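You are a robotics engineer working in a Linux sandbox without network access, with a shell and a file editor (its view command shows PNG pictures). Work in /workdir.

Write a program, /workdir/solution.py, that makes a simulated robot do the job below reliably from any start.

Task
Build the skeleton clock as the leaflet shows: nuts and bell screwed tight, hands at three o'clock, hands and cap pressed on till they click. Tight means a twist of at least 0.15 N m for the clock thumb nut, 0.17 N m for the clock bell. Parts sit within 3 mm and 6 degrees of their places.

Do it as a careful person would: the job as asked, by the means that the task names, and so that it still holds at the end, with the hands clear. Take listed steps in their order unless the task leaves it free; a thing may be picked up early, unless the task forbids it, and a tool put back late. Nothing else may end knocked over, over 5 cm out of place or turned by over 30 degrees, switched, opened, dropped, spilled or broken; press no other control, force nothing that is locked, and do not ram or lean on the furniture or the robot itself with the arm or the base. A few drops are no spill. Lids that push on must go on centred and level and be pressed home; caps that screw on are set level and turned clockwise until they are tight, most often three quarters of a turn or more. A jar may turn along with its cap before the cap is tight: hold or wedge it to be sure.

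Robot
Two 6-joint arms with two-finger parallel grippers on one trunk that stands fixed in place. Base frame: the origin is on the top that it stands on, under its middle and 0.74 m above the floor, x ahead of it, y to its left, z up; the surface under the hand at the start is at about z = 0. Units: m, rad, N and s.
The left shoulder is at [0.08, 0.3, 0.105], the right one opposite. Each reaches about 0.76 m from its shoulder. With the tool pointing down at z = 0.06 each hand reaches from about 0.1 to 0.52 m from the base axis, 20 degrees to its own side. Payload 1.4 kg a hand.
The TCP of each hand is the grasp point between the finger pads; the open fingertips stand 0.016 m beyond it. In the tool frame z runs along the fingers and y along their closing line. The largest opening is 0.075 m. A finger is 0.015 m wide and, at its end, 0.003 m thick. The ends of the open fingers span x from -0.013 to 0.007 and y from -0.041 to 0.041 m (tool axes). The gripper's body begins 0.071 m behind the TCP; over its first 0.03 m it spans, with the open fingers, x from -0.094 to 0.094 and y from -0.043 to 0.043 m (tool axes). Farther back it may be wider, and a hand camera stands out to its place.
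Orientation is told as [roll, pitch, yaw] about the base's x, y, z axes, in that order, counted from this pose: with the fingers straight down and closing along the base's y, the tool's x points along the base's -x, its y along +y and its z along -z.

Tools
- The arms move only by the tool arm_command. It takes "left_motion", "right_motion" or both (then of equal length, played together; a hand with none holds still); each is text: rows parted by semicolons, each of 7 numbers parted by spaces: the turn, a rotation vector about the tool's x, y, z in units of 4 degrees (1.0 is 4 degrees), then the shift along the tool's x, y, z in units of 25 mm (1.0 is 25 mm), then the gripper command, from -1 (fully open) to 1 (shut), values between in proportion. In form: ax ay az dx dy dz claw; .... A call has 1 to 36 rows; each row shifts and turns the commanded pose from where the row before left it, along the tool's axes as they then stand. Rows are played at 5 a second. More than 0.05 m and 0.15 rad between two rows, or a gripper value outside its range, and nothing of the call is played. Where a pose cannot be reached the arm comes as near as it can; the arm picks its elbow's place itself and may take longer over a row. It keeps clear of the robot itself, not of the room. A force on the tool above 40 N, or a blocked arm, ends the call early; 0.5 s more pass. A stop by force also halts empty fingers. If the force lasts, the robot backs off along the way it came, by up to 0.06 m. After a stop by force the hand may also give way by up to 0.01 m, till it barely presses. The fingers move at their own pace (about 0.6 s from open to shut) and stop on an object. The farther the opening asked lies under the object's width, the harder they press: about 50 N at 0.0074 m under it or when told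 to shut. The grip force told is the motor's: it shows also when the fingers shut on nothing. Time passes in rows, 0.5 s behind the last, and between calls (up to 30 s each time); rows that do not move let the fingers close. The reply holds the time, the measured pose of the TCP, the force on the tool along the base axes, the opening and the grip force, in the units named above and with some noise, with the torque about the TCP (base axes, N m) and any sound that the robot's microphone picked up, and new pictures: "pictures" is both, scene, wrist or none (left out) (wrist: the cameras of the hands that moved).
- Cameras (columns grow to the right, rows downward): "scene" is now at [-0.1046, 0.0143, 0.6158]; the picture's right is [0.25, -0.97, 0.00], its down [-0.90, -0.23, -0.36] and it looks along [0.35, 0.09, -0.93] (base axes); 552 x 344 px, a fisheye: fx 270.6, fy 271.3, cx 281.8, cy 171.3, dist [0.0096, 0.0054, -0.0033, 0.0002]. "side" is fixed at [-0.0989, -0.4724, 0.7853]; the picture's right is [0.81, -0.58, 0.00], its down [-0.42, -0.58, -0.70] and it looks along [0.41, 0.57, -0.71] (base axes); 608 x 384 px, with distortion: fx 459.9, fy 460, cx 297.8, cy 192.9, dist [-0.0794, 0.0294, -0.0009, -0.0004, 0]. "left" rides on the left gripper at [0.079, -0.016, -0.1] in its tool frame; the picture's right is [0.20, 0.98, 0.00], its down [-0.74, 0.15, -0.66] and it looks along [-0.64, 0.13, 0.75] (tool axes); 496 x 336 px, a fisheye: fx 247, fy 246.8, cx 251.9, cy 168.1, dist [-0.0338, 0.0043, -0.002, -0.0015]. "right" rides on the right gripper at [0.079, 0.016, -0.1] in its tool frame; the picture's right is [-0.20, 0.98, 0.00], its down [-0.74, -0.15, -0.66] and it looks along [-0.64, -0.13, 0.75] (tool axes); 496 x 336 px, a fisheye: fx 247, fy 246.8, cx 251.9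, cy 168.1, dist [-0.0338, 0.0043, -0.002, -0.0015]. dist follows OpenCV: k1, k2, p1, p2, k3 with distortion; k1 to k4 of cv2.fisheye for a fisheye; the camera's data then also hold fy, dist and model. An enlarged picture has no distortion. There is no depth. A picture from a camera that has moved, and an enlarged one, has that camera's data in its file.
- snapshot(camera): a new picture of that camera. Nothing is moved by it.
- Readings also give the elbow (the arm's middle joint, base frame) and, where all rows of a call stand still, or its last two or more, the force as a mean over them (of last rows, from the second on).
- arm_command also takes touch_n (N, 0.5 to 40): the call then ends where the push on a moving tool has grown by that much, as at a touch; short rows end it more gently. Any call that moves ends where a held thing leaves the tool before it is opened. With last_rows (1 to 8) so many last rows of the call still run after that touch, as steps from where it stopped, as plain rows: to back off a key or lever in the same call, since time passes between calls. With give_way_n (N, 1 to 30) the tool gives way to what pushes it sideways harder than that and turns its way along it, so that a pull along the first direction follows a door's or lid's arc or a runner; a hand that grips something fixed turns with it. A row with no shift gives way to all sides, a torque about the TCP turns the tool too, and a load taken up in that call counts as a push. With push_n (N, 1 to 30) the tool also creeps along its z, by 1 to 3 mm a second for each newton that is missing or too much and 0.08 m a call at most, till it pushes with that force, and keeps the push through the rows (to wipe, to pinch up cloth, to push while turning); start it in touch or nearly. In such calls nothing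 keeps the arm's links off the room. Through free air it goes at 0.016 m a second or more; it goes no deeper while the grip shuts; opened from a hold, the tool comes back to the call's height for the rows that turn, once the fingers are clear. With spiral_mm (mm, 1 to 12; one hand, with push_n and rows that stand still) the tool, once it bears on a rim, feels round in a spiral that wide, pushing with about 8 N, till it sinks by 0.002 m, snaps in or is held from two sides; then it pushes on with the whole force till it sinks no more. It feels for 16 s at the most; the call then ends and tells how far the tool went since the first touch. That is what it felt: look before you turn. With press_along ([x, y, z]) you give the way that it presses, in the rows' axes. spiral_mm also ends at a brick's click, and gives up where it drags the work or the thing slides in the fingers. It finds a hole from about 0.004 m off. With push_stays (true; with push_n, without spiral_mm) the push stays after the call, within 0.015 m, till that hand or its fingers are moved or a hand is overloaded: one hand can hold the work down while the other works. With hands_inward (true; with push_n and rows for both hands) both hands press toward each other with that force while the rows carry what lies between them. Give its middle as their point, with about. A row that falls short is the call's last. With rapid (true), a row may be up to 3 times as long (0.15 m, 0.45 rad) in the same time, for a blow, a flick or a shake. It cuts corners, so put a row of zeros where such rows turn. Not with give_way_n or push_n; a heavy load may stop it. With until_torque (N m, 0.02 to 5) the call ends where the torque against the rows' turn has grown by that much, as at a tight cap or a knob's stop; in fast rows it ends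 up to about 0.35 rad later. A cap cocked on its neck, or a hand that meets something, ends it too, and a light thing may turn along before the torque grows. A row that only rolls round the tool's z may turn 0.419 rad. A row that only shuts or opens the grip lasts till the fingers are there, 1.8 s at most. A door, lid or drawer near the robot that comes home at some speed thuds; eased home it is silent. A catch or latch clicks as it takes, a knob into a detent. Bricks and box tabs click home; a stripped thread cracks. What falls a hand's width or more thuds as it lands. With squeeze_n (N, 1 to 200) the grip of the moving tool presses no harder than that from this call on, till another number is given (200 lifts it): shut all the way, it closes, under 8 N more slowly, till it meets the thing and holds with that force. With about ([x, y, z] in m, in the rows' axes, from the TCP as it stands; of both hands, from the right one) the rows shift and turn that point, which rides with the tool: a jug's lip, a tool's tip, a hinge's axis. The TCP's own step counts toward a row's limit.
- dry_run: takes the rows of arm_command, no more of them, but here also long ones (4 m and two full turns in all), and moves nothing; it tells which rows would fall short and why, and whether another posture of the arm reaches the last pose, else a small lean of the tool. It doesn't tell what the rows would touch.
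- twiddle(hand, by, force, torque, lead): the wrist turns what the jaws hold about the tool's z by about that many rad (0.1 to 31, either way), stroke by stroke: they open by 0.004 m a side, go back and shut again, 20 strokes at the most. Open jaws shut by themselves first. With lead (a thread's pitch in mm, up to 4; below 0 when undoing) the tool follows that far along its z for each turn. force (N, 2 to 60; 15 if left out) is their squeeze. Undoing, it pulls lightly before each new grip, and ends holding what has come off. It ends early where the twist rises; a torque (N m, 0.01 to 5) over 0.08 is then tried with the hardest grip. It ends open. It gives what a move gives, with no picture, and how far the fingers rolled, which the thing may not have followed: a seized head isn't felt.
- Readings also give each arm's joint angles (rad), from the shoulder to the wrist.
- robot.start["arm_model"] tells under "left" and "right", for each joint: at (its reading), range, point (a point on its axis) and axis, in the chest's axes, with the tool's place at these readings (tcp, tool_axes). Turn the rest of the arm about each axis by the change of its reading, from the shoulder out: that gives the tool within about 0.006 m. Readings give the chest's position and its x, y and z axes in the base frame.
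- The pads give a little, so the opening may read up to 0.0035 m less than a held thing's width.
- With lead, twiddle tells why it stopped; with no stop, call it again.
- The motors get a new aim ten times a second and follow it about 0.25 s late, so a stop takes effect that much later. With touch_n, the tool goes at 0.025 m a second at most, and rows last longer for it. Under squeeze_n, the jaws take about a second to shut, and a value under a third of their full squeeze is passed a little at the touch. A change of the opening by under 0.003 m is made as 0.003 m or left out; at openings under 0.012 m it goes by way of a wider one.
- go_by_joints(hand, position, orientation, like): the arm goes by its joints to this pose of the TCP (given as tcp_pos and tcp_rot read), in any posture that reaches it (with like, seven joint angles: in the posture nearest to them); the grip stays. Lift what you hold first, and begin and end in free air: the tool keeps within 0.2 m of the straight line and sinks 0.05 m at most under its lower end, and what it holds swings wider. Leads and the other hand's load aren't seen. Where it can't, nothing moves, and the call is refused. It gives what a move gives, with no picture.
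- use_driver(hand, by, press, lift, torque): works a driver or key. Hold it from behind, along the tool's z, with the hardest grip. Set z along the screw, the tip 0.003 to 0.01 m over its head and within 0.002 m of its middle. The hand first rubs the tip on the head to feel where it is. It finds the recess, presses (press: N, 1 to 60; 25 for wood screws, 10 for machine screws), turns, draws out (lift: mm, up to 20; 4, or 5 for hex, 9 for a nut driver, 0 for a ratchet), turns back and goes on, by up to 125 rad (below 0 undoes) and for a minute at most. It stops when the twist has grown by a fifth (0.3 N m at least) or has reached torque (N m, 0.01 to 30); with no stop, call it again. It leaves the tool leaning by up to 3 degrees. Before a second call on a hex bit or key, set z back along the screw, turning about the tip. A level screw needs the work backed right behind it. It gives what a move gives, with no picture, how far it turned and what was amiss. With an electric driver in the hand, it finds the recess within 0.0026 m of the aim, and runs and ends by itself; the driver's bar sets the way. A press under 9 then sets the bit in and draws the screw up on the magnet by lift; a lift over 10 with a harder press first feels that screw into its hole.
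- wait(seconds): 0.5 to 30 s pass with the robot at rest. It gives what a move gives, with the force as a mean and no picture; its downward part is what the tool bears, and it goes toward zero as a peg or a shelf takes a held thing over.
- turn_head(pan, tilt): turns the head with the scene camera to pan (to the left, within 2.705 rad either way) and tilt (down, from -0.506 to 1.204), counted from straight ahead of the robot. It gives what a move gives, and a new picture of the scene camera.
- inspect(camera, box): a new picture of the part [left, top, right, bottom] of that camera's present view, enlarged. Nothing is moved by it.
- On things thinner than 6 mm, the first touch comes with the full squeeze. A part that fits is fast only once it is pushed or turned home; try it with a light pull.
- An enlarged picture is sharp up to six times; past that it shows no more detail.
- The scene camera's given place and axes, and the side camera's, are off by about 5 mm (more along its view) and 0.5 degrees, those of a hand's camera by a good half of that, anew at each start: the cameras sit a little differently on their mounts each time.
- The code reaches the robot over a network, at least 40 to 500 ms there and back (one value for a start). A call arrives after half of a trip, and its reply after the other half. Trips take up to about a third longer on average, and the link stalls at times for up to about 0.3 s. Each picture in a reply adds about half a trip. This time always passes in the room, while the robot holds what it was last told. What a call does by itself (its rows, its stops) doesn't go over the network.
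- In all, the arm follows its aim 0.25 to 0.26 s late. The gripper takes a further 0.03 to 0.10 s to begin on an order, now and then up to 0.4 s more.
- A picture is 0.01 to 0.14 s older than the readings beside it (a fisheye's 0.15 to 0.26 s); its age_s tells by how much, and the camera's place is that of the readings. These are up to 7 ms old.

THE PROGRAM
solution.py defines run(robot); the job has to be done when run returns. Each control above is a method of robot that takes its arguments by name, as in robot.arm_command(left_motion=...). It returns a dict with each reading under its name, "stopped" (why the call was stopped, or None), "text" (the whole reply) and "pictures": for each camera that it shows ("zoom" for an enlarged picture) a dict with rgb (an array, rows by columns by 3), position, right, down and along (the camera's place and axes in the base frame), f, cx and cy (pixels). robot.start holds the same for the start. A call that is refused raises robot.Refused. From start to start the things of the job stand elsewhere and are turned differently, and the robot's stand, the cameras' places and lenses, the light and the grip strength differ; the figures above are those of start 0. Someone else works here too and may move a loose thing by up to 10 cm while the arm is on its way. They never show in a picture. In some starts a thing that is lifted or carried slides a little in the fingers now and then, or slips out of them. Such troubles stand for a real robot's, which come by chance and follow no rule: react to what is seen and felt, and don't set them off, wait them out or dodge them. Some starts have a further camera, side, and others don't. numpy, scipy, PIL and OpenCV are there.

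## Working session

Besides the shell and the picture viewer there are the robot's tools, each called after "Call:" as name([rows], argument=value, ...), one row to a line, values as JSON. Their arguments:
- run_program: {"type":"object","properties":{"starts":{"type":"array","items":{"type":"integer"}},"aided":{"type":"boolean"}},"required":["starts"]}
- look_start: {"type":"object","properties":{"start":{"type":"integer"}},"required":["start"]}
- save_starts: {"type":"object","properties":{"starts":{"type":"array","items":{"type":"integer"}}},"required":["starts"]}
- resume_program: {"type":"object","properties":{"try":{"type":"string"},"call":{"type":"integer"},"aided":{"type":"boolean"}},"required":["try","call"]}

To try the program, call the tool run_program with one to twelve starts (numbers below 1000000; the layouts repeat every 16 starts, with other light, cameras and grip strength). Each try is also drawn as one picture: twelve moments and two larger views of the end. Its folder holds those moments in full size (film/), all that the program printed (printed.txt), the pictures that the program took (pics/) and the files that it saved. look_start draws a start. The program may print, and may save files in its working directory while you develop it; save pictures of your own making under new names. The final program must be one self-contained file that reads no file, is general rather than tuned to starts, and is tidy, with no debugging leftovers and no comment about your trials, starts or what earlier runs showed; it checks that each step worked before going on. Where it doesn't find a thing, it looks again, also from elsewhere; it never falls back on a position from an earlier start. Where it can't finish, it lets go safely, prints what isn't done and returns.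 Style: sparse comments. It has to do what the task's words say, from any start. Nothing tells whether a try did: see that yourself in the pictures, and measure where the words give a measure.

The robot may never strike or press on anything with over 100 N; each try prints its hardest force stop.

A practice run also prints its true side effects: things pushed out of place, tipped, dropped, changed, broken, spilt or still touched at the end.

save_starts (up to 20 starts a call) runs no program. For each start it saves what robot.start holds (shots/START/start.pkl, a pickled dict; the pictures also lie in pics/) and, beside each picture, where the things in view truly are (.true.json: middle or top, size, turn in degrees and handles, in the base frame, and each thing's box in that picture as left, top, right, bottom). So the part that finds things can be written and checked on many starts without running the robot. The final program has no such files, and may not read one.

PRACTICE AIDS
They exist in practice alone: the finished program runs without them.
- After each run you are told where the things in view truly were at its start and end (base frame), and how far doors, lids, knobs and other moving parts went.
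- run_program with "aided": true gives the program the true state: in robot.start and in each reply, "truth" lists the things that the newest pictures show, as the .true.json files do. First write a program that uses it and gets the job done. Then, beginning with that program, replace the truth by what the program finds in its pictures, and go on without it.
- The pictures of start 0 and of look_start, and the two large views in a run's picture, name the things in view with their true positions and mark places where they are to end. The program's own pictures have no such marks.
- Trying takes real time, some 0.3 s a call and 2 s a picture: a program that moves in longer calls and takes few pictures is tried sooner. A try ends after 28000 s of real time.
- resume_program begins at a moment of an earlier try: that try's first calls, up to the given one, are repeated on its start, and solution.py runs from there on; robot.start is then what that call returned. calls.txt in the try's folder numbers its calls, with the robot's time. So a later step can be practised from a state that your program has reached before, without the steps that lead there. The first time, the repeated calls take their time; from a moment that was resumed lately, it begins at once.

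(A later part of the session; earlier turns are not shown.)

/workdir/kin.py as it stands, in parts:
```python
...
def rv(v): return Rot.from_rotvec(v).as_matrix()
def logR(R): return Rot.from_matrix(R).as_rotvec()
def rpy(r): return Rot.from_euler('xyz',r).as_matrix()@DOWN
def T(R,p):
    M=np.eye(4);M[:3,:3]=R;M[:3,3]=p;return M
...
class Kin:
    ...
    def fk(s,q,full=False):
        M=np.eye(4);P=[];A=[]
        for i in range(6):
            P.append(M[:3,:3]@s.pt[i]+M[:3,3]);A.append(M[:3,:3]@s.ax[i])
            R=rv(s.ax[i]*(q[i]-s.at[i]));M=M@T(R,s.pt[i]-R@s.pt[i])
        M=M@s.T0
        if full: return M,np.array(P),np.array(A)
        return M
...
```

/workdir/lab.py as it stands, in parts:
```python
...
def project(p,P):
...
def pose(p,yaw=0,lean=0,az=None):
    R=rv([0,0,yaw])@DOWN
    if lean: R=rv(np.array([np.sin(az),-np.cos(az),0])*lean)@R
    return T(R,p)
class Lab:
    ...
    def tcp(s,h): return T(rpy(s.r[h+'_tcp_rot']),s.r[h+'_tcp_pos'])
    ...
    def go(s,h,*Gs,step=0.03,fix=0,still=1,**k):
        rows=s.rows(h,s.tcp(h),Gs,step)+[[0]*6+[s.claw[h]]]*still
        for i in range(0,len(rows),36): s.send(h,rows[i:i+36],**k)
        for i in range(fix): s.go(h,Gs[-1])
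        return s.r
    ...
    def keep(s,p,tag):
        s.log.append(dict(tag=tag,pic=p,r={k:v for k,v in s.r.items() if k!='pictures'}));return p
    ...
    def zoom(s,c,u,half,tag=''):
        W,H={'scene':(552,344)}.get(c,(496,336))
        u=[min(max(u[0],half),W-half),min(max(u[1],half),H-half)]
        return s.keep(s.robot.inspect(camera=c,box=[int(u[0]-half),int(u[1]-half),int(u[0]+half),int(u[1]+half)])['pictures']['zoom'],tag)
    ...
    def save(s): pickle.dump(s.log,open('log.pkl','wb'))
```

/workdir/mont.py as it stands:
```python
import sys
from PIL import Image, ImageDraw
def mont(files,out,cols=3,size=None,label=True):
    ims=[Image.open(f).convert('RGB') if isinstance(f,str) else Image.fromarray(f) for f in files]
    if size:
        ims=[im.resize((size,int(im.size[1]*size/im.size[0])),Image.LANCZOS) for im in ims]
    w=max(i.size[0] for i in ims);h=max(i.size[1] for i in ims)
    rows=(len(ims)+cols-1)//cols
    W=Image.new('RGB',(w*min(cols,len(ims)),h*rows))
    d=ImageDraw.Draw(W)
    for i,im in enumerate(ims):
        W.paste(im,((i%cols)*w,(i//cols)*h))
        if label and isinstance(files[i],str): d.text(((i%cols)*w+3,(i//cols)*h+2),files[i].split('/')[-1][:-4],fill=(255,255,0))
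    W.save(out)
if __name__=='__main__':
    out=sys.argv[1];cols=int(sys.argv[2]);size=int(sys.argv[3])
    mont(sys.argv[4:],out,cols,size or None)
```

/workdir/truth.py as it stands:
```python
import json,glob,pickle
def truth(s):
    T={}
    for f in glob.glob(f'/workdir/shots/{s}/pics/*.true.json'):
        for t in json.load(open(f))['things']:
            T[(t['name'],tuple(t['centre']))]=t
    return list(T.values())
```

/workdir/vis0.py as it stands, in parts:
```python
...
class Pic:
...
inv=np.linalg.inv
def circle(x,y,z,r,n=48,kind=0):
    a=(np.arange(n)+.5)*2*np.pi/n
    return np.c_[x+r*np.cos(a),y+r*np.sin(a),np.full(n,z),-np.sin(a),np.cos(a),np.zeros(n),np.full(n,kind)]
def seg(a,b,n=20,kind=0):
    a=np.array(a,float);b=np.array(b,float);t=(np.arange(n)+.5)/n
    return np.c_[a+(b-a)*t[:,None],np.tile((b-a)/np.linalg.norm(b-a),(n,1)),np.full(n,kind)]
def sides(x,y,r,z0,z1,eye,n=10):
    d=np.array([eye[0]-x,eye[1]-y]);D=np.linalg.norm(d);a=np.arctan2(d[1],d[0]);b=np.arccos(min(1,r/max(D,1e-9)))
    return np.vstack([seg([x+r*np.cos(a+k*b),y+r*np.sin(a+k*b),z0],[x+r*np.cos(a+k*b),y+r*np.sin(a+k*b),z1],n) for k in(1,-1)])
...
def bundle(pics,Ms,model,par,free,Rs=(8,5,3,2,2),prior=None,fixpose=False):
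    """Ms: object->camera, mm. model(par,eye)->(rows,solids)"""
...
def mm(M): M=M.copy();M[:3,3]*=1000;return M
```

View /workdir/v/a.png

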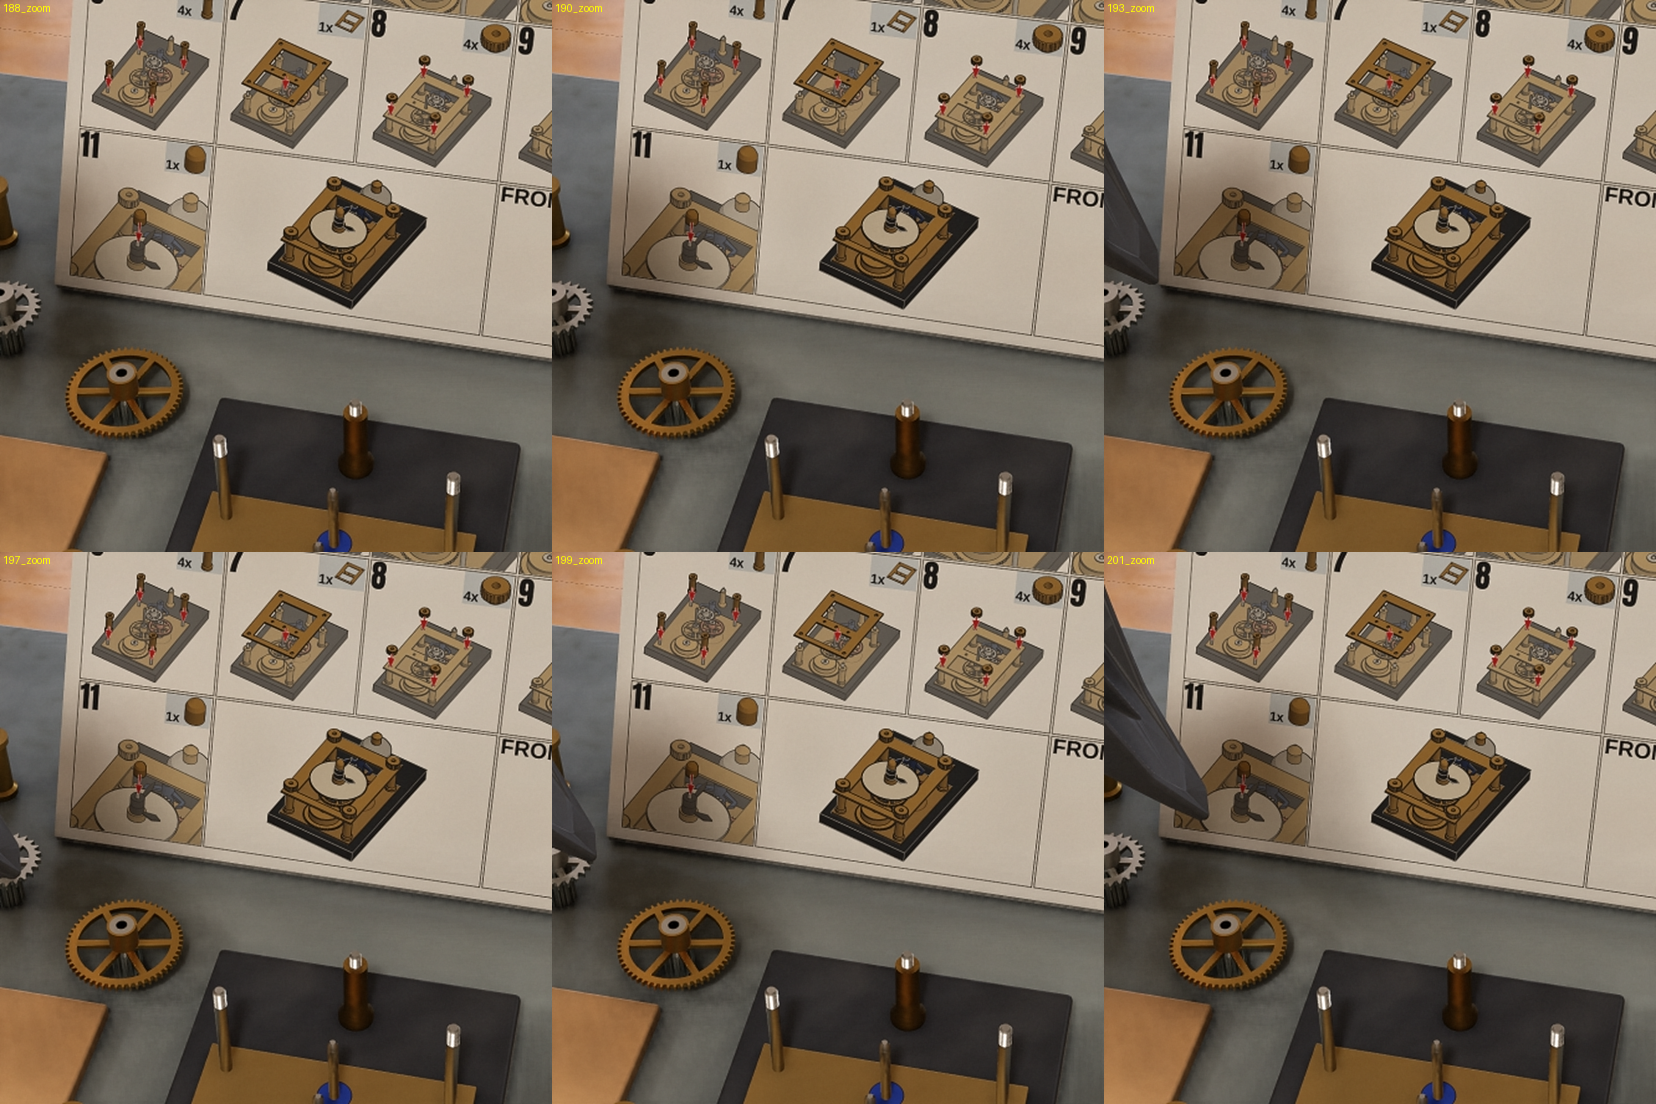

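View /workdir/v/b.png

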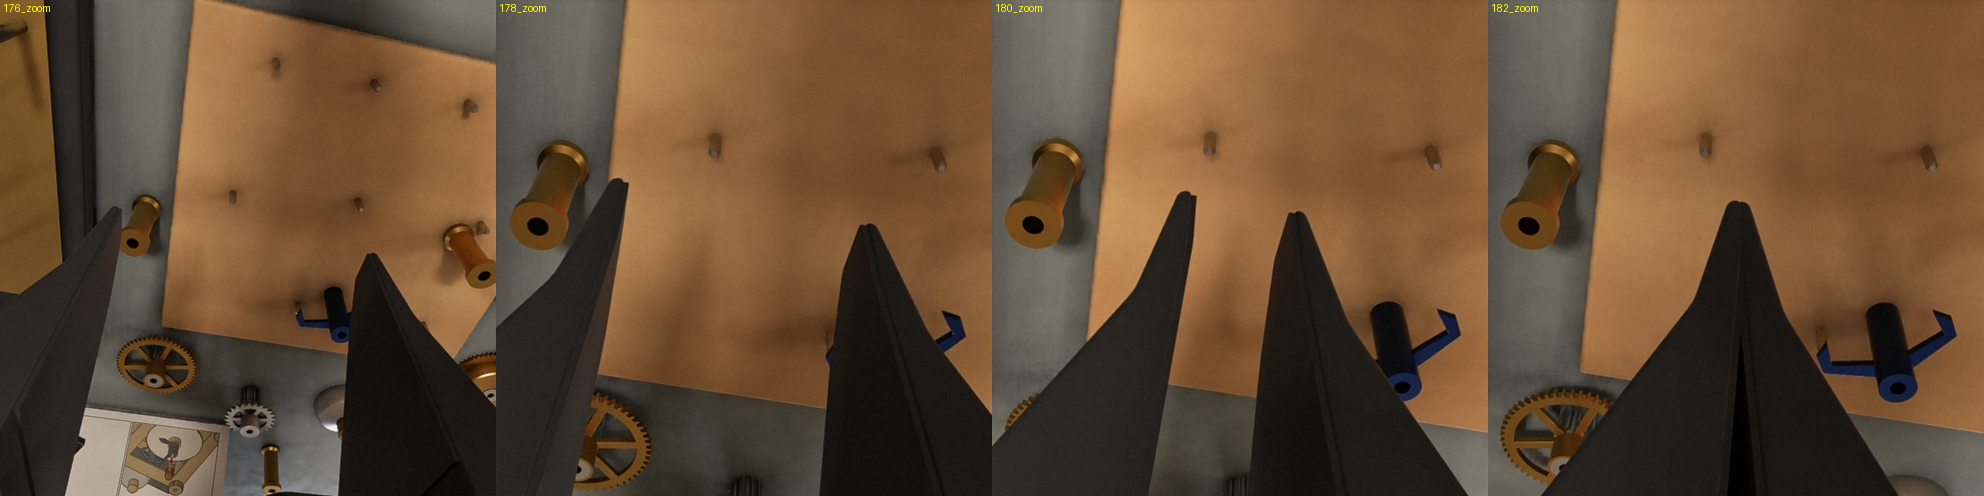

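```bash
cd /workdir; cat > ba3.py <<'E'
from vis0 import *
from mont import mont
log=pickle.load(open('runs/007_start0/log.pkl','rb'))
Z=[e for e in log if e['tag'] in('base','small')]
_,par=pickle.load(open('ba2.pkl','rb'))
def model(q,eye):
    pins=[(q['bu'],0,16),(0,0,86),(q['ru'],q['rv'],34),(q['wu'],0,38),(q['au'],0,38)]
    studs=[(a,b*q['sv']) for a in(q['s0'],q['s1']) for b in(1,-1)]
    E=[circle(x,y,0.,q['rd'],32) for x,y,h in pins]
    E+=[circle(x,y,0,q[k],72,1) for (x,y,h),k in zip(pins,['Rb','Rc','Rr','Rw'])]
    c=[(q['p0'],-q['pw'],0),(q['p1'],-q['pw'],0),(q['p1'],q['pw'],0),(q['p0'],q['pw'],0)]
    E+=[seg(c[i],c[i-1],30) for i in range(4)]
    E+=[sides(x,y,q['rp'],2,h-2,eye,int(h/3)) for x,y,h in pins]
    E+=[sides(x,y,q['rs'],2,44,eye,16) for x,y in studs]
    E+=[sides(q['bell'],0,q['rb'],4,32,eye)]
    S=[(x,y,2.4,0,h+2) for x,y,h in pins]+[(x,y,2.6,0,57) for x,y in studs]
    return np.vstack(E),S
if __name__=='__main__':
    B=T(rv(np.radians([-0.9,-3,-0.5])),[302,123,24])
    pics=[Pic(e['pic']) for e in Z];Ms=[]
    for p in pics:
        M,_=bundle([p],[inv(mm(p.C))@B],model,par,[],Rs=(22,14,8,4,2,2))
        Ms+=M;b=mm(p.C)@M[0];print(b[:3,3],np.degrees(logR(b[:3,:3])))
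    pickle.dump(Ms,open('ba3.pkl','wb'))
E
time python3 ba3.py | paste - -
```

```text
median res 0.124	[302.86 122.78  27.14] [-0.57 -2.91 -0.56]
median res 0.129	[303.38 123.93  26.75] [-0.69 -2.92 -0.43]
median res 0.137	[302.65 123.04  27.36] [-0.63 -2.94 -0.59]
median res 0.129	[303.35 123.94  27.13] [-0.61 -2.92 -0.44]
median res 0.129	[302.49 122.27  27.1 ] [-0.63 -2.9  -0.72]
median res 0.152	[306.47 124.95  26.26] [-0.37 -3.09 -0.02]
median res 0.114	[303.04 126.81  25.64] [-0.25 -2.9  -0.29]
median res 0.142	[302.53 118.6   29.06] [-1.26 -2.84 -0.59]
median res 0.118	[302.43 125.27  20.71] [-0.38 -2.91 -0.27]
median res 0.122	[302.53 126.02  20.73] [-0.37 -2.89 -0.31]
median res 0.12	[302.44 125.63  21.41] [-0.44 -3.03 -0.37]
median res 0.112	[302.66 125.9   21.26] [-0.36 -3.02 -0.35]
median res 0.141	[302.12 124.89  21.28] [-0.39 -3.   -0.52]
median res 0.099	[304.53 122.9   23.92] [-0.91 -3.15 -0.22]
median res 0.105	[300.75 120.64  24.88] [-1.06 -2.88 -0.78]
median res 0.103	[304.37 120.37  22.73] [-1.23 -3.18 -0.13]
median res 0.134	[299.19 120.02  28.4 ] [-1.17 -2.93 -0.74]
median res 0.141	[299.73 121.01  27.85] [-1.1  -2.85 -0.54]
median res 0.145	[298.67 119.98  28.18] [-1.18 -2.92 -0.68]
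median res 0.143	[299.68 121.8   28.49] [-1.14 -2.91 -0.41]
median res 0.132	[298.91 119.89  28.33] [-1.15 -2.84 -0.7 ]
median res 0.128	[300.33 118.54  22.75] [-1.36 -2.86 -0.43]
median res 0.124	[300.13 119.79  23.76] [-1.42 -2.83 -0.45]
median res 0.127	[304.75 116.58  34.79] [-1.68 -2.74  0.01]
median res 0.125	[301.98 121.99  24.64] [-1.11 -2.8  -0.3 ]
median res 0.115	[302.11 122.    24.45] [-1.04 -2.79 -0.32]
median res 0.123	[301.53 120.67  24.91] [-1.09 -2.88 -0.53]
median res 0.121	[302.35 121.69  24.77] [-1.1  -2.93 -0.37]
median res 0.11	[301.3  120.47  24.72] [-0.99 -2.76 -0.67]
median res 0.096	[306.19 123.29  27.92] [-0.72 -3.32 -0.26]
median res 0.097	[300.47 119.71  21.85] [-1.21 -2.77 -0.72]
median res 0.12	[302.81 133.84  19.07] [ 0.9  -2.77 -0.37]
median res 0.129	[302.24 132.5   18.66] [ 0.75 -2.73 -0.67]
median res 0.129	[302.14 132.47  18.75] [ 0.75 -2.7  -0.63]
median res 0.133	[302.56 132.7   18.9 ] [ 0.9  -2.82 -0.6 ]
median res 0.122	[303.11 133.96  18.82] [ 0.88 -2.8  -0.34]
median res 0.129	[302.36 132.47  18.95] [ 0.83 -2.79 -0.59]
median res 0.1	[307.69 124.81  27.92] [-0.48 -3.24  0.  ]
median res 0.152	[298.28 118.56  29.48] [-1.69 -2.73 -0.6 ]
median res 0.126	[305.74 123.29  30.69] [-0.84 -3.12 -0.04]
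median res 0.136	[298.55 118.4   23.48] [-1.59 -2.64 -0.72]
median res 0.143	[299.64 119.65  23.1 ] [-1.59 -2.63 -0.37]
median res 0.125	[299.09 118.18  23.72] [-1.66 -2.79 -0.61]
median res 0.129	[299.89 119.16  23.62] [-1.69 -2.83 -0.39]
median res 0.117	[298.9  118.16  23.3 ] [-1.58 -2.7  -0.65]
median res 0.099	[305.05 124.69  26.25] [-0.69 -3.22 -0.18]
median res 0.098	[303.24 127.22  23.76] [-0.21 -3.   -0.44]
median res 0.096	[306.01 128.33  25.6 ] [-0.13 -3.43 -0.08]
median res 0.131	[300.62 121.22  22.42] [-0.97 -2.73 -0.66]
median res 0.124	[300.62 121.23  22.47] [-0.93 -2.71 -0.64]
median res 0.124	[300.25 120.93  22.87] [-0.98 -2.81 -0.67]
median res 0.123	[301.59 121.7   22.76] [-1.01 -2.86 -0.43]
median res 0.123	[300.71 120.88  22.87] [-1.02 -2.83 -0.66]
median res 0.159	[300.59 116.25  26.46] [-1.68 -2.94 -0.6 ]
median res 0.109	[302.65 122.33  27.57] [-1.34 -2.95 -0.3 ]
median res 0.117	[303.66 113.51  31.38] [-2.16 -2.77 -0.33]
median res 0.122	[302.   124.2   20.92] [-0.96 -3.04 -0.49]
median res 0.128	[302.61 124.64  20.4 ] [-0.94 -3.04 -0.38]
median res 0.131	[302.22 123.93  21.38] [-0.97 -3.18 -0.55]
median res 0.124	[302.58 124.7   21.27] [-0.95 -3.19 -0.43]
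median res 0.126	[301.65 123.4   21.24] [-0.95 -3.19 -0.7 ]
median res 0.111	[307.98 128.    26.3 ] [-0.03 -3.52 -0.18]
median res 0.105	[302.14 126.13  22.36] [-0.14 -3.14 -0.61]
median res 0.146	[303.59 115.35  29.5 ] [-1.91 -2.96 -0.17]
median res 0.098	[300.8  118.74  22.4 ] [-1.64 -2.7  -0.32]
median res 0.098	[300.44 118.93  22.55] [-1.62 -2.68 -0.35]
median res 0.094	[299.69 118.    23.02] [-1.62 -2.79 -0.56]
median res 0.108	[301.03 118.69  23.1 ] [-1.65 -2.89 -0.31]
median res 0.103	[299.82 117.67  22.76] [-1.62 -2.77 -0.58]
median res 0.101	[306.03 126.83  29.15] [-0.31 -3.22 -0.05]
median res 0.125	[301.19 119.95  26.29] [-1.21 -2.72 -0.73]
median res 0.143	[301.07 115.56  24.44] [-1.79 -2.87 -0.48]
real	0m27.402s
user	0m25.674s
sys	0m0.607s
```

```bash
cd /workdir; cat > ba4.py <<'E'
from vis0 import *
np.set_printoptions(precision=2,suppress=True,linewidth=200)
log=pickle.load(open('runs/007_start0/log.pkl','rb'))
Z=[e for e in log if e['tag'] in('base','small')]
Ms=pickle.load(open('ba3.pkl','rb'))
st=pickle.load(open('shots/0/start.pkl','rb'))
k=Kin(st['arm_model']['left'],np.array(st['chest position']))
Cs=[Pic(e['pic']).C for e in Z]
As=[T(rpy(e['r']['left_tcp_rot']),e['r']['left_tcp_pos']) for e in Z]
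Qs=np.array([np.array(e['r']['left_joint angles'])[J] for e in Z])
X=[inv(A)@C for A,C in zip(As,Cs)]
print('mount',np.mean([x[:3,3] for x in X],0)*1000,np.std([x[:3,3] for x in X],0)*1000,np.degrees(np.std([logR(X[0][:3,:3].T@x[:3,:3]) for x in X],0)))
F=[inv(k.fk(q))@A for q,A in zip(Qs,As)]
print('fk',np.mean([x[:3,3] for x in F],0)*1000,np.std([x[:3,3] for x in F],0)*1000,np.degrees(np.std([logR(x[:3,:3]) for x in F],0)))
dirs=np.zeros_like(Qs);s=np.zeros(6)
for i in range(len(Qs)):
    if i: s=np.clip(s+(Qs[i]-Qs[i-1])/0.003,-1,1)
    dirs[i]=s
def torques(P,A,tcp):
    m=[(1.3,(P[1]+P[2])/2,2),(1.0,(P[2]+P[3])/2,3),(0.4,P[3],3),(0.4,P[4],4),(0.4,P[5],5),(0.7,P[5]*.6+tcp*.4,6)]
    return np.array([sum(A[j]@np.cross(c-P[j],[0,0,-9.8*w]) for w,c,n in m if n>j) for j in range(6)])
G=[k.fk(q,True) for q in Qs];TQ=np.array([torques(P,A,M[:3,3]) for M,P,A in G])
print(TQ.mean(0),TQ.std(0))
def res(x,use,out=False):
    B=T(rv([0,0,x[0]]),np.array([.2925,.1245,.023])+x[1:4]);D=T(rv(x[4:7]),x[7:10]);r=[]
    for i,(C,M) in enumerate(zip(Cs,Ms)):
        dq=x[10:16]+use[0]*x[16:22]*TQ[i]+use[1]*x[22:28]*dirs[i]+use[2]*x[28:34]*(Qs[i]-Qs.mean(0))+use[3]*(x[34:40]*np.sin(Qs[i])+x[40:46]*np.cos(Qs[i]))+use[4]*x[46:52]*np.tanh(TQ[i]/0.05)
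        Ct=k.fk(Qs[i]+dq)@inv(G[i][0])@C@D
        Mm=M.copy();Mm[:3,3]/=1000
        Co=B@inv(Mm)
        p=np.array([0,0,.14,1]);r.append(np.r_[np.degrees(logR(Co[:3,:3]@Ct[:3,:3].T)),(Co@p-Ct@p)[:3]*1000])
    r=np.array(r)
    if out:return r
    return np.r_[(r/[.1,.1,.1,.4,.4,.4]).ravel(),x[0]/.02,x[1:4]/.005,x[4:7]/.006,x[7:10]/.003,x[10:16]/.04,x[16:22]/.01,x[22:28]/.01,x[28:]/.02]
for use in [(0,0,0,0,0),(1,0,0,0,0),(1,1,0,0,0),(1,1,1,0,0),(1,1,1,1,0),(1,1,0,0,1)]:
    s=least_squares(res,np.zeros(52),args=(use,),loss='soft_l1',x_scale=0.01);x=s.x;r=res(x,use,True)
    print(use,r.std(0));print('  B',np.degrees(x[0]).round(2),x[1:4]*1000,'cam',np.degrees(x[4:7]),x[7:10]*1000);print(np.degrees(x[10:].reshape(-1,6))[[0]+[i+1 for i,u in enumerate(use[:3]+use[3:4]*2+use[4:]) if u]])
E
time python3 ba4.py
```

```text
mount [  78.58  -16.01 -100.25] [0.32 0.38 0.21] [0.08 0.11 0.12]
fk [-0.14 -0.06 -0.08] [0.23 0.23 0.26] [0.06 0.07 0.05]
[ 0.    8.02  6.01  0.17  0.06 -0.01] [0.   1.74 0.18 0.2  0.12 0.02]
(0, 0, 0, 0, 0) [0.18 0.14 0.17 0.68 0.69 0.65]
  B -0.36 [-9.27  5.67  5.78] cam [-0.02  0.07  0.05] [ 0.24  1.41 -3.9 ]
[[-0.24 -0.01  0.57  2.49 -0.73 -0.15]]
(1, 0, 0, 0, 0) [0.16 0.1  0.17 0.5  0.7  0.57]
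  B -0.24 [-8.21  6.19  1.41] cam [-0.06  0.02  0.02] [ 0.32  0.74 -3.18]
[[-0.42 -0.15  0.4   1.68 -0.66 -0.2 ]
 [ 0.    0.02  0.15  0.55 -0.6   0.59]]
(1, 1, 0, 0, 0) [0.12 0.11 0.11 0.43 0.41 0.57]
  B -0.2 [-8.32  6.    2.69] cam [-0.01  0.05  0.03] [ 0.24  0.45 -1.95]
[[-0.37 -0.38 -0.33  2.24 -0.65 -0.1 ]
 [ 0.    0.05  0.18  0.38 -0.81  0.45]
 [-0.13 -0.04  0.01 -0.06 -0.1  -0.03]]
(1, 1, 1, 0, 0) [0.12 0.1  0.11 0.4  0.42 0.56]
  B -0.17 [-8.91  6.38  3.87] cam [0.04 0.07 0.05] [ 0.29  0.05 -1.64]
[[-0.39 -0.44 -0.37  2.6  -0.68 -0.08]
 [-0.    0.04  0.15  0.25 -0.36  1.64]
 [-0.14 -0.04  0.01 -0.06 -0.11 -0.03]
 [ 0.22  0.11 -0.01 -0.48  0.32 -0.02]]
(1, 1, 1, 1, 0) [0.12 0.1  0.11 0.37 0.4  0.55]
  B -0.19 [-9.08  6.38  4.59] cam [0.06 0.08 0.05] [ 0.28  0.15 -1.75]
[[-0.48 -0.64  0.1  -1.61 -2.11 -0.06]
 [ 0.    0.07  0.13  0.27 -0.08  1.35]
 [-0.14 -0.04  0.01 -0.05 -0.11 -0.03]
 [ 0.42  0.04 -0.07 -0.52  0.15  0.14]
 [-0.13 -0.17 -0.49  4.26  1.44 -0.19]
 [ 0.2  -0.   -0.09  0.9  -0.11  0.01]]
(1, 1, 0, 0, 1) [0.12 0.1  0.11 0.42 0.4  0.57]
  B -0.19 [-8.31  6.08  2.75] cam [-0.02  0.04  0.03] [ 0.27  0.49 -2.01]
[[-0.38 -0.3  -0.2   2.29 -0.64 -0.09]
 [ 0.    0.04  0.17  0.44 -0.92  0.03]
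 [-0.14 -0.04  0.01 -0.05 -0.1  -0.03]
 [ 0.   -0.07 -0.05 -0.07  0.03  0.11]]
real	1m22.372s
user	1m25.141s
sys	0m0.333s
```

```bash
cd /workdir
python3 -c "
from truth import *
import numpy as np
for s in range(16):
    o=[]
    for t in truth(s):
        x,y,_=t['centre'];r=np.hypot(x-.06,y-.3);rr=np.hypot(x-.06,y+.3);az=np.degrees(np.arctan2(y-.3,x-.06))
        if (r>0.44 and rr>0.44) or r<0.15 or np.hypot(x,y)<0.16: o.append('%s(%.2f,%.2f r%.2f)'%(t['name'].replace('clock ','').split()[0],x,y,min(r,rr)))
    print(s,' '.join(o))
"
cat > solution.py <<'E'
import sys; sys.path.insert(0,'/workdir')
from lab import *
def park(L,h,az,r=0.17,z=0.15):
    b=np.array([0.06,0.3 if h=='left' else -0.3]);A=L.tcp(h);d=A[:2,3]-b;a0=np.arctan2(d[1],d[0]);y0=L.r[h+'_tcp_rot'][2]
    Gs=[pose([*A[:2,3],0.14],y0)]+[pose([*(b+r*np.array([np.cos(a),np.sin(a)])),z],a) for a in np.linspace(a0,az,int(abs(az-a0)/0.12)+2)]
    L.go(h,*Gs,step=0.04)
def run(robot):
    L=Lab(robot)
    for cfg,(al,ar) in enumerate([(2.2,0.7),(-0.5,1.3)]):
        park(L,'left',al);park(L,'right',ar,0.15)
        for pan,pts in ((0.0,[(x,y) for x in(0.08,0.28,0.52) for y in(-0.23,0.0,0.22)]),(0.9,[(0.05,0.42),(0.28,0.42),(0.56,0.42),(0.1,0.65),(0.42,0.68)])):
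            if cfg==1 and pan==0: pts=[p for p in pts if p[1]!=0]
            L.r=robot.turn_head(pan=pan,tilt=1.0);p=L.keep(L.r['pictures']['scene'],'scene%d'%cfg)
            for P in pts: L.zoom('scene',project(p,np.array([*P,0.01])),60,'tile%d'%cfg)
    L.save()
E
```

```text
0 pillar(0.57,0.38 r0.51) pillar(0.12,0.19 r0.13)
1 copper(0.50,0.55 r0.51) steel(0.06,0.44 r0.14) front(0.41,-0.01 r0.45) thumb(0.15,0.01 r0.30) thumb(0.15,-0.04 r0.28)
2 large(0.45,0.65 r0.53) steel(0.38,0.64 r0.46) pillar(0.44,0.59 r0.48) pillar(0.45,0.50 r0.44) thumb(0.04,0.09 r0.21)
3 copper(0.16,0.32 r0.10) blue(0.12,0.18 r0.13) thumb(0.06,0.08 r0.22)
4 spring(0.47,0.55 r0.48) large(0.07,0.13 r0.17) pillar(0.12,0.42 r0.13) thumb(0.05,-0.13 r0.17)
5 large(0.17,0.28 r0.12) copper(0.12,0.41 r0.13) steel(0.54,0.47 r0.51)
6 pillar(0.14,0.20 r0.13) thumb(0.12,0.03 r0.27) thumb(0.06,-0.07 r0.23)
7 copper(0.08,0.45 r0.15) pillar(0.15,0.21 r0.12) enamel(0.50,-0.09 r0.49) thumb(0.11,-0.01 r0.29)
8 pillar(0.56,0.38 r0.51) pillar(0.17,0.38 r0.14) pillar(0.50,0.34 r0.44)
9 steel(0.10,0.18 r0.13) pillar(0.47,0.48 r0.45) pillar(0.14,0.29 r0.08) thumb(0.12,0.04 r0.27) thumb(0.08,-0.11 r0.19)
10 large(0.62,0.49 r0.59) pillar(0.52,0.56 r0.53) pillar(0.49,0.14 r0.46) thumb(0.15,0.19 r0.14) thumb(0.12,0.02 r0.29)
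11 steel(0.13,0.41 r0.13) pillar(0.58,0.46 r0.54) pillar(0.16,0.19 r0.15) thumb(0.11,0.09 r0.22) thumb(0.10,0.03 r0.27)
12 copper(0.14,0.42 r0.14) blue(0.15,0.21 r0.13) pillar(0.45,0.56 r0.46) pillar(0.65,0.36 r0.59)
13 spring(0.61,0.49 r0.59) steel(0.13,0.38 r0.11) pillar(0.47,0.59 r0.50) thumb(0.08,0.01 r0.29)
14 copper(0.15,0.19 r0.14) steel(0.15,0.29 r0.09) blue(0.46,0.52 r0.46)
15 large(0.14,0.42 r0.14) thumb(0.15,-0.05 r0.27)
```

Call:
run_program(starts=[0,1,2,3,4,5,6,7])

```text
start 0: the program ran to its end; ended at 43 s after 33 calls; force stops 0; side effects: none; picture: runs/008_start0/film.png
truly, at the start (base frame, m): spring barrel middle [0.433, 0.533, 0.008], turned -98.0 degrees; large brass wheel middle [0.451, 0.261, 0.017], turned -78.0 degrees; copper wheel middle [0.313, 0.51, 0.019], turned 5.0 degrees; steel escape wheel middle [0.487, 0.342, 0.021], turned 39.0 degrees; blue anchor middle [0.357, 0.374, 0.031], turned -57.0 degrees; clock pillar middle [0.568, 0.379, 0.022], turned -91.0 degrees; clock pillar middle [0.123, 0.189, 0.022], turned -168.0 degrees; clock pillar middle [0.301, 0.44, 0.032], turned 16.0 degrees; clock pillar middle [0.325, 0.243, 0.022], turned 53.0 degrees; front plate middle [0.399, -0.049, 0.014], turned -88.0 degrees; enamel clock face middle [0.44, -0.238, 0.015], turned -83.0 degrees; clock thumb nut middle [0.234, -0.008, 0.007], turned -46.0 degrees; clock thumb nut middle [0.255, -0.058, 0.007], turned -97.0 degrees; clock thumb nut middle [0.149, -0.14, 0.007], turned 91.0 degrees; clock thumb nut middle [0.196, -0.174, 0.007], turned 27.0 degrees; short hour hand middle [0.217, -0.106, 0.005], turned -90.0 degrees
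truly, at the end (base frame, m): spring barrel middle [0.433, 0.533, 0.008], turned -98.0 degrees; large brass wheel middle [0.451, 0.261, 0.017], turned -78.0 degrees; copper wheel middle [0.313, 0.51, 0.019], turned 5.0 degrees; steel escape wheel middle [0.487, 0.342, 0.021], turned 39.0 degrees; blue anchor middle [0.357, 0.374, 0.031], turned -57.0 degrees; clock pillar middle [0.568, 0.379, 0.022], turned -91.0 degrees; clock pillar middle [0.123, 0.189, 0.022], turned -168.0 degrees; clock pillar middle [0.301, 0.44, 0.032], turned 16.0 degrees; clock pillar middle [0.325, 0.243, 0.022], turned 53.0 degrees; front plate middle [0.399, -0.049, 0.014], turned -88.0 degrees; enamel clock face middle [0.44, -0.238, 0.015], turned -83.0 degrees; clock thumb nut middle [0.234, -0.008, 0.007], turned -46.0 degrees; clock thumb nut middle [0.255, -0.058, 0.007], turned -97.0 degrees; clock thumb nut middle [0.149, -0.14, 0.007], turned 91.0 degrees; clock thumb nut middle [0.196, -0.174, 0.007], turned 27.0 degrees; short hour hand middle [0.217, -0.106, 0.005], turned -90.0 degrees

start 1: the program ran to its end; ended at 30 s after 33 calls; force stops 0; side effects: none; picture: runs/008_start1/film.png
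truly, at the start (base frame, m): spring barrel middle [0.391, 0.449, 0.018], turned -68.0 degrees; large brass wheel middle [0.473, 0.346, 0.017], turned 117.0 degrees; copper wheel middle [0.5, 0.552, 0.019], turned 25.0 degrees; steel escape wheel middle [0.056, 0.441, 0.021], turned -34.0 degrees; blue anchor middle [0.274, 0.414, 0.031], turned -64.0 degrees; clock pillar middle [0.417, 0.523, 0.032], turned -146.0 degrees; clock pillar middle [0.462, 0.42, 0.022], turned -85.0 degrees; clock pillar middle [0.133, 0.589, 0.022], turned -105.0 degrees; clock pillar middle [0.357, 0.346, 0.032], turned -78.0 degrees; front plate middle [0.405, -0.009, 0.014], turned -80.0 degrees; enamel clock face middle [0.43, -0.199, 0.015], turned -102.0 degrees; clock thumb nut middle [0.159, 0.108, 0.007], turned 180.0 degrees; clock thumb nut middle [0.146, 0.01, 0.007], turned -115.0 degrees; clock thumb nut middle [0.154, -0.037, 0.007], turned 11.0 degrees; clock thumb nut middle [0.24, -0.042, 0.007], turned -111.0 degrees; short hour hand middle [0.236, -0.18, 0.005], turned -76.0 degrees
truly, at the end (base frame, m): spring barrel middle [0.391, 0.449, 0.018], turned -68.0 degrees; large brass wheel middle [0.473, 0.346, 0.017], turned 117.0 degrees; copper wheel middle [0.5, 0.552, 0.019], turned 25.0 degrees; steel escape wheel middle [0.056, 0.441, 0.021], turned -34.0 degrees; blue anchor middle [0.274, 0.414, 0.031], turned -64.0 degrees; clock pillar middle [0.417, 0.523, 0.032], turned -146.0 degrees; clock pillar middle [0.462, 0.42, 0.022], turned -85.0 degrees; clock pillar middle [0.133, 0.589, 0.022], turned -105.0 degrees; clock pillar middle [0.357, 0.346, 0.032], turned -78.0 degrees; front plate middle [0.405, -0.009, 0.014], turned -80.0 degrees;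 enamel clock face middle [0.43, -0.199, 0.015], turned -102.0 degrees; clock thumb nut middle [0.159, 0.108, 0.007], turned 180.0 degrees; clock thumb nut middle [0.146, 0.01, 0.007], turned -115.0 degrees; clock thumb nut middle [0.154, -0.037, 0.007], turned 11.0 degrees; clock thumb nut middle [0.24, -0.042, 0.007], turned -111.0 degrees; short hour hand middle [0.236, -0.18, 0.005], turned -76.0 degrees

start 2: the program ran to its end; ended at 33 s after 33 calls; force stops 0; side effects: none; picture: runs/008_start2/film.png
truly, at the start (base frame, m): spring barrel middle [0.358, 0.515, 0.018], turned -60.0 degrees; large brass wheel middle [0.452, 0.653, 0.017], turned 89.0 degrees; copper wheel middle [0.26, 0.367, 0.029], turned 115.0 degrees; steel escape wheel middle [0.375, 0.639, 0.021], turned 96.0 degrees; blue anchor middle [0.342, 0.094, 0.021], turned -132.0 degrees; clock pillar middle [0.444, 0.59, 0.022], turned 1.0 degrees; clock pillar middle [0.454, 0.354, 0.022], turned 88.0 degrees; clock pillar middle [0.463, 0.409, 0.022], turned 108.0 degrees; clock pillar middle [0.452, 0.502, 0.022], turned -134.0 degrees; front plate middle [0.411, 0.049, 0.014], turned -95.0 degrees; enamel clock face middle [0.434, -0.103, 0.015], turned -76.0 degrees; clock thumb nut middle [0.273, 0.062, 0.007], turned 11.0 degrees; clock thumb nut middle [0.182, 0.038, 0.007], turned -171.0 degrees; clock thumb nut middle [0.037, 0.088, 0.007], turned -77.0 degrees; clock thumb nut middle [0.239, 0.012, 0.007], turned -49.0 degrees; short hour hand middle [0.257, -0.079, 0.005], turned -23.0 degrees
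truly, at the end (base frame, m): spring barrel middle [0.358, 0.515, 0.018], turned -60.0 degrees; large brass wheel middle [0.452, 0.653, 0.017], turned 89.0 degrees; copper wheel middle [0.26, 0.367, 0.029], turned 115.0 degrees; steel escape wheel middle [0.375, 0.639, 0.021], turned 96.0 degrees; blue anchor middle [0.342, 0.094, 0.021], turned -132.0 degrees; clock pillar middle [0.444, 0.59, 0.022], turned 1.0 degrees; clock pillar middle [0.454, 0.354, 0.022], turned 88.0 degrees; clock pillar middle [0.463, 0.409, 0.022], turned 108.0 degrees; clock pillar middle [0.452, 0.502, 0.022], turned -134.0 degrees; front plate middle [0.411, 0.049, 0.014], turned -95.0 degrees; enamel clock face middle [0.434, -0.103, 0.015], turned -76.0 degrees; clock thumb nut middle [0.273, 0.062, 0.007], turned 11.0 degrees; clock thumb nut middle [0.182, 0.038, 0.007], turned -171.0 degrees; clock thumb nut middle [0.037, 0.088, 0.007], turned -77.0 degrees; clock thumb nut middle [0.239, 0.012, 0.007], turned -49.0 degrees; short hour hand middle [0.257, -0.079, 0.005], turned -23.0 degrees

start 3: the program ran to its end; ended at 34 s after 33 calls; force stops 0; side effects: none; picture: runs/008_start3/film.png
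truly, at the start (base frame, m): spring barrel middle [0.363, 0.442, 0.018], turned 140.0 degrees; large brass wheel middle [0.446, 0.336, 0.027], turned -58.0 degrees; copper wheel middle [0.158, 0.318, 0.019], turned 79.0 degrees; steel escape wheel middle [0.178, 0.513, 0.021], turned -100.0 degrees; blue anchor middle [0.118, 0.182, 0.021], turned 65.0 degrees; clock pillar middle [0.252, 0.34, 0.032], turned -96.0 degrees; clock pillar middle [0.439, 0.254, 0.022], turned -130.0 degrees; clock pillar middle [0.343, 0.35, 0.032], turned -69.0 degrees; clock pillar middle [0.343, 0.27, 0.008], turned 0.0 degrees; front plate middle [0.356, -0.048, 0.014], turned -94.0 degrees; enamel clock face middle [0.431, -0.261, 0.01], turned -172.0 degrees; clock thumb nut middle [0.22, -0.031, 0.007], turned 130.0 degrees; clock thumb nut middle [0.057, 0.079, 0.007], turned 124.0 degrees; clock thumb nut middle [0.228, -0.196, 0.007], turned -115.0 degrees; clock thumb nut middle [0.116, -0.159, 0.007], turned -32.0 degrees; short hour hand middle [0.212, -0.08, 0.005], turned 12.0 degrees
truly, at the end (base frame, m): spring barrel middle [0.363, 0.442, 0.018], turned 140.0 degrees; large brass wheel middle [0.446, 0.336, 0.027], turned -58.0 degrees; copper wheel middle [0.158, 0.318, 0.019], turned 79.0 degrees; steel escape wheel middle [0.178, 0.513, 0.021], turned -100.0 degrees; blue anchor middle [0.118, 0.182, 0.021], turned 65.0 degrees; clock pillar middle [0.252, 0.34, 0.032], turned -96.0 degrees; clock pillar middle [0.439, 0.254, 0.022], turned -130.0 degrees; clock pillar middle [0.343, 0.35, 0.032], turned -69.0 degrees; clock pillar middle [0.343, 0.27, 0.008], turned 0.0 degrees; front plate middle [0.356, -0.048, 0.014], turned -94.0 degrees; enamel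 clock face middle [0.431, -0.261, 0.01], turned -172.0 degrees; clock thumb nut middle [0.22, -0.031, 0.007], turned 130.0 degrees; clock thumb nut middle [0.057, 0.079, 0.007], turned 124.0 degrees; clock thumb nut middle [0.228, -0.196, 0.007], turned -115.0 degrees; clock thumb nut middle [0.116, -0.159, 0.007], turned -32.0 degrees; short hour hand middle [0.212, -0.08, 0.005], turned 12.0 degrees

start 4: the program ran to its end; ended at 39 s after 33 calls; force stops 0; side effects: none; picture: runs/008_start4/film.png
truly, at the start (base frame, m): spring barrel middle [0.466, 0.549, 0.008], turned -134.0 degrees; large brass wheel middle [0.071, 0.131, 0.017], turned -91.0 degrees; copper wheel middle [0.245, 0.428, 0.029], turned -79.0 degrees; steel escape wheel middle [0.244, 0.344, 0.031], turned -173.0 degrees; blue anchor middle [0.488, 0.402, 0.021], turned -163.0 degrees; clock pillar middle [0.374, 0.415, 0.032], turned -134.0 degrees; clock pillar middle [0.124, 0.416, 0.022], turned 125.0 degrees; clock pillar middle [0.227, 0.284, 0.032], turned -46.0 degrees; clock pillar middle [0.195, 0.538, 0.022], turned -9.0 degrees; front plate middle [0.402, -0.056, 0.014], turned -85.0 degrees; enamel clock face middle [0.418, -0.23, 0.015], turned -75.0 degrees; clock thumb nut middle [0.261, 0.011, 0.007], turned -77.0 degrees; clock thumb nut middle [0.197, -0.074, 0.007], turned 118.0 degrees; clock thumb nut middle [0.222, -0.126, 0.007], turned 64.0 degrees; clock thumb nut middle [0.047, -0.126, 0.007], turned -112.0 degrees; short hour hand middle [0.301, -0.228, 0.005], turned -87.0 degrees
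truly, at the end (base frame, m): spring barrel middle [0.466, 0.549, 0.008], turned -134.0 degrees; large brass wheel middle [0.071, 0.131, 0.017], turned -91.0 degrees; copper wheel middle [0.245, 0.428, 0.029], turned -79.0 degrees; steel escape wheel middle [0.244, 0.344, 0.031], turned -173.0 degrees; blue anchor middle [0.488, 0.402, 0.021], turned -163.0 degrees; clock pillar middle [0.374, 0.415, 0.032], turned -134.0 degrees; clock pillar middle [0.124, 0.416, 0.022], turned 125.0 degrees; clock pillar middle [0.227, 0.284, 0.032], turned -46.0 degrees; clock pillar middle [0.195, 0.538, 0.022], turned -9.0 degrees; front plate middle [0.402, -0.056, 0.014], turned -85.0 degrees; enamel clock face middle [0.418, -0.23, 0.015], turned -75.0 degrees; clock thumb nut middle [0.261, 0.011, 0.007], turned -77.0 degrees; clock thumb nut middle [0.197, -0.074, 0.007], turned 118.0 degrees; clock thumb nut middle [0.222, -0.126, 0.007], turned 64.0 degrees; clock thumb nut middle [0.047, -0.126, 0.007], turned -112.0 degrees; short hour hand middle [0.301, -0.228, 0.005], turned -87.0 degrees

start 5: the program ran to its end; ended at 25 s after 33 calls; force stops 0; side effects: none; picture: runs/008_start5/film.png
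truly, at the start (base frame, m): spring barrel middle [0.274, 0.519, 0.008], turned 80.0 degrees; large brass wheel middle [0.174, 0.284, 0.017], turned -20.0 degrees; copper wheel middle [0.122, 0.411, 0.019], turned -8.0 degrees; steel escape wheel middle [0.539, 0.474, 0.021], turned 23.0 degrees; blue anchor middle [0.277, 0.368, 0.031], turned -56.0 degrees; clock pillar middle [0.349, 0.59, 0.022], turned -111.0 degrees; clock pillar middle [0.353, 0.409, 0.032], turned -94.0 degrees; clock pillar middle [0.437, 0.302, 0.032], turned -4.0 degrees; clock pillar middle [0.381, 0.541, 0.022], turned -10.0 degrees; front plate middle [0.38, -0.055, 0.014], turned -90.0 degrees; enamel clock face middle [0.424, -0.231, 0.015], turned -102.0 degrees; clock thumb nut middle [0.094, 0.131, 0.007], turned 161.0 degrees; clock thumb nut middle [0.174, -0.079, 0.007], turned 45.0 degrees; clock thumb nut middle [0.204, -0.139, 0.007], turned -9.0 degrees; clock thumb nut middle [0.144, -0.13, 0.007], turned 125.0 degrees; short hour hand middle [0.206, -0.209, 0.005], turned -109.0 degrees
truly, at the end (base frame, m): spring barrel middle [0.274, 0.519, 0.008], turned 80.0 degrees; large brass wheel middle [0.174, 0.284, 0.017], turned -20.0 degrees; copper wheel middle [0.122, 0.411, 0.019], turned -8.0 degrees; steel escape wheel middle [0.539, 0.474, 0.021], turned 23.0 degrees; blue anchor middle [0.277, 0.368, 0.031], turned -56.0 degrees; clock pillar middle [0.349, 0.59, 0.022], turned -111.0 degrees; clock pillar middle [0.353, 0.409, 0.032], turned -94.0 degrees; clock pillar middle [0.437, 0.302, 0.032], turned -4.0 degrees; clock pillar middle [0.381, 0.541, 0.022], turned -10.0 degrees; front plate middle [0.38, -0.055, 0.014], turned -90.0 degrees; enamel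 clock face middle [0.424, -0.231, 0.015], turned -102.0 degrees; clock thumb nut middle [0.094, 0.131, 0.007], turned 161.0 degrees; clock thumb nut middle [0.174, -0.079, 0.007], turned 45.0 degrees; clock thumb nut middle [0.204, -0.139, 0.007], turned -9.0 degrees; clock thumb nut middle [0.144, -0.13, 0.007], turned 125.0 degrees; short hour hand middle [0.206, -0.209, 0.005], turned -109.0 degrees

start 6: the program ran to its end; ended at 25 s after 33 calls; force stops 0; side effects: none; picture: runs/008_start6/film.png
truly, at the start (base frame, m): spring barrel middle [0.367, 0.535, 0.008], turned 173.0 degrees; large brass wheel middle [0.467, 0.405, 0.017], turned 83.0 degrees; copper wheel middle [0.453, 0.318, 0.019], turned -136.0 degrees; steel escape wheel middle [0.258, 0.518, 0.021], turned -83.0 degrees; blue anchor middle [0.112, 0.467, 0.021], turned -16.0 degrees; clock pillar middle [0.037, 0.467, 0.022], turned -33.0 degrees; clock pillar middle [0.145, 0.201, 0.022], turned 55.0 degrees; clock pillar middle [0.35, 0.312, 0.032], turned 131.0 degrees; clock pillar middle [0.272, 0.251, 0.032], turned -31.0 degrees; front plate middle [0.381, -0.047, 0.014], turned -87.0 degrees; enamel clock face middle [0.414, -0.248, 0.015], turned -84.0 degrees; clock thumb nut middle [0.115, 0.032, 0.007], turned 43.0 degrees; clock thumb nut middle [0.164, 0.056, 0.007], turned -147.0 degrees; clock thumb nut middle [0.188, -0.011, 0.007], turned -99.0 degrees; clock thumb nut middle [0.059, -0.071, 0.007], turned 68.0 degrees; short hour hand middle [0.173, -0.119, 0.005], turned -156.0 degrees
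truly, at the end (base frame, m): spring barrel middle [0.367, 0.535, 0.008], turned 173.0 degrees; large brass wheel middle [0.467, 0.405, 0.017], turned 83.0 degrees; copper wheel middle [0.453, 0.318, 0.019], turned -136.0 degrees; steel escape wheel middle [0.258, 0.518, 0.021], turned -83.0 degrees; blue anchor middle [0.112, 0.467, 0.021], turned -16.0 degrees; clock pillar middle [0.037, 0.467, 0.022], turned -33.0 degrees; clock pillar middle [0.145, 0.201, 0.022], turned 55.0 degrees; clock pillar middle [0.35, 0.312, 0.032], turned 131.0 degrees; clock pillar middle [0.272, 0.251, 0.032], turned -31.0 degrees; front plate middle [0.381, -0.047, 0.014], turned -87.0 degrees; enamel clock face middle [0.414, -0.248, 0.015], turned -84.0 degrees; clock thumb nut middle [0.115, 0.032, 0.007], turned 43.0 degrees; clock thumb nut middle [0.164, 0.056, 0.007], turned -147.0 degrees; clock thumb nut middle [0.188, -0.011, 0.007], turned -99.0 degrees; clock thumb nut middle [0.059, -0.071, 0.007], turned 68.0 degrees; short hour hand middle [0.173, -0.119, 0.005], turned -156.0 degrees

start 7: the program ran to its end; ended at 30 s after 33 calls; force stops 0; side effects: none; picture: runs/008_start7/film.png
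truly, at the start (base frame, m): spring barrel middle [0.206, 0.618, 0.008], turned 86.0 degrees; large brass wheel middle [0.397, 0.544, 0.027], turned 21.0 degrees; copper wheel middle [0.077, 0.449, 0.019], turned -34.0 degrees; steel escape wheel middle [0.364, 0.375, 0.031], turned 158.0 degrees; blue anchor middle [0.356, 0.098, 0.021], turned -134.0 degrees; clock pillar middle [-0.002, 0.486, 0.022], turned -71.0 degrees; clock pillar middle [0.305, 0.622, 0.022], turned 66.0 degrees; clock pillar middle [0.295, 0.491, 0.032], turned -90.0 degrees; clock pillar middle [0.146, 0.211, 0.022], turned 24.0 degrees; front plate middle [0.39, 0.057, 0.014], turned -91.0 degrees; enamel clock face middle [0.502, -0.087, 0.011], turned -167.0 degrees; clock thumb nut middle [0.22, 0.067, 0.007], turned 143.0 degrees; clock thumb nut middle [0.104, 0.131, 0.007], turned -48.0 degrees; clock thumb nut middle [0.113, -0.01, 0.007], turned -119.0 degrees; clock thumb nut middle [0.227, 0.017, 0.007], turned 67.0 degrees; short hour hand middle [0.248, -0.084, 0.005], turned 52.0 degrees
truly, at the end (base frame, m): spring barrel middle [0.206, 0.618, 0.008], turned 86.0 degrees; large brass wheel middle [0.397, 0.544, 0.027], turned 21.0 degrees; copper wheel middle [0.077, 0.449, 0.019], turned -34.0 degrees; steel escape wheel middle [0.364, 0.375, 0.031], turned 158.0 degrees; blue anchor middle [0.356, 0.098, 0.021], turned -134.0 degrees; clock pillar middle [-0.002, 0.486, 0.022], turned -71.0 degrees; clock pillar middle [0.305, 0.622, 0.022], turned 66.0 degrees; clock pillar middle [0.295, 0.491, 0.032], turned -90.0 degrees; clock pillar middle [0.146, 0.211, 0.022], turned 24.0 degrees; front plate middle [0.39, 0.057, 0.014], turned -91.0 degrees; enamel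 clock face middle [0.502, -0.087, 0.011], turned -167.0 degrees; clock thumb nut middle [0.22, 0.067, 0.007], turned 143.0 degrees; clock thumb nut middle [0.104, 0.131, 0.007], turned -48.0 degrees; clock thumb nut middle [0.113, -0.01, 0.007], turned -119.0 degrees; clock thumb nut middle [0.227, 0.017, 0.007], turned 67.0 degrees; short hour hand middle [0.248, -0.084, 0.005], turned 52.0 degrees
```

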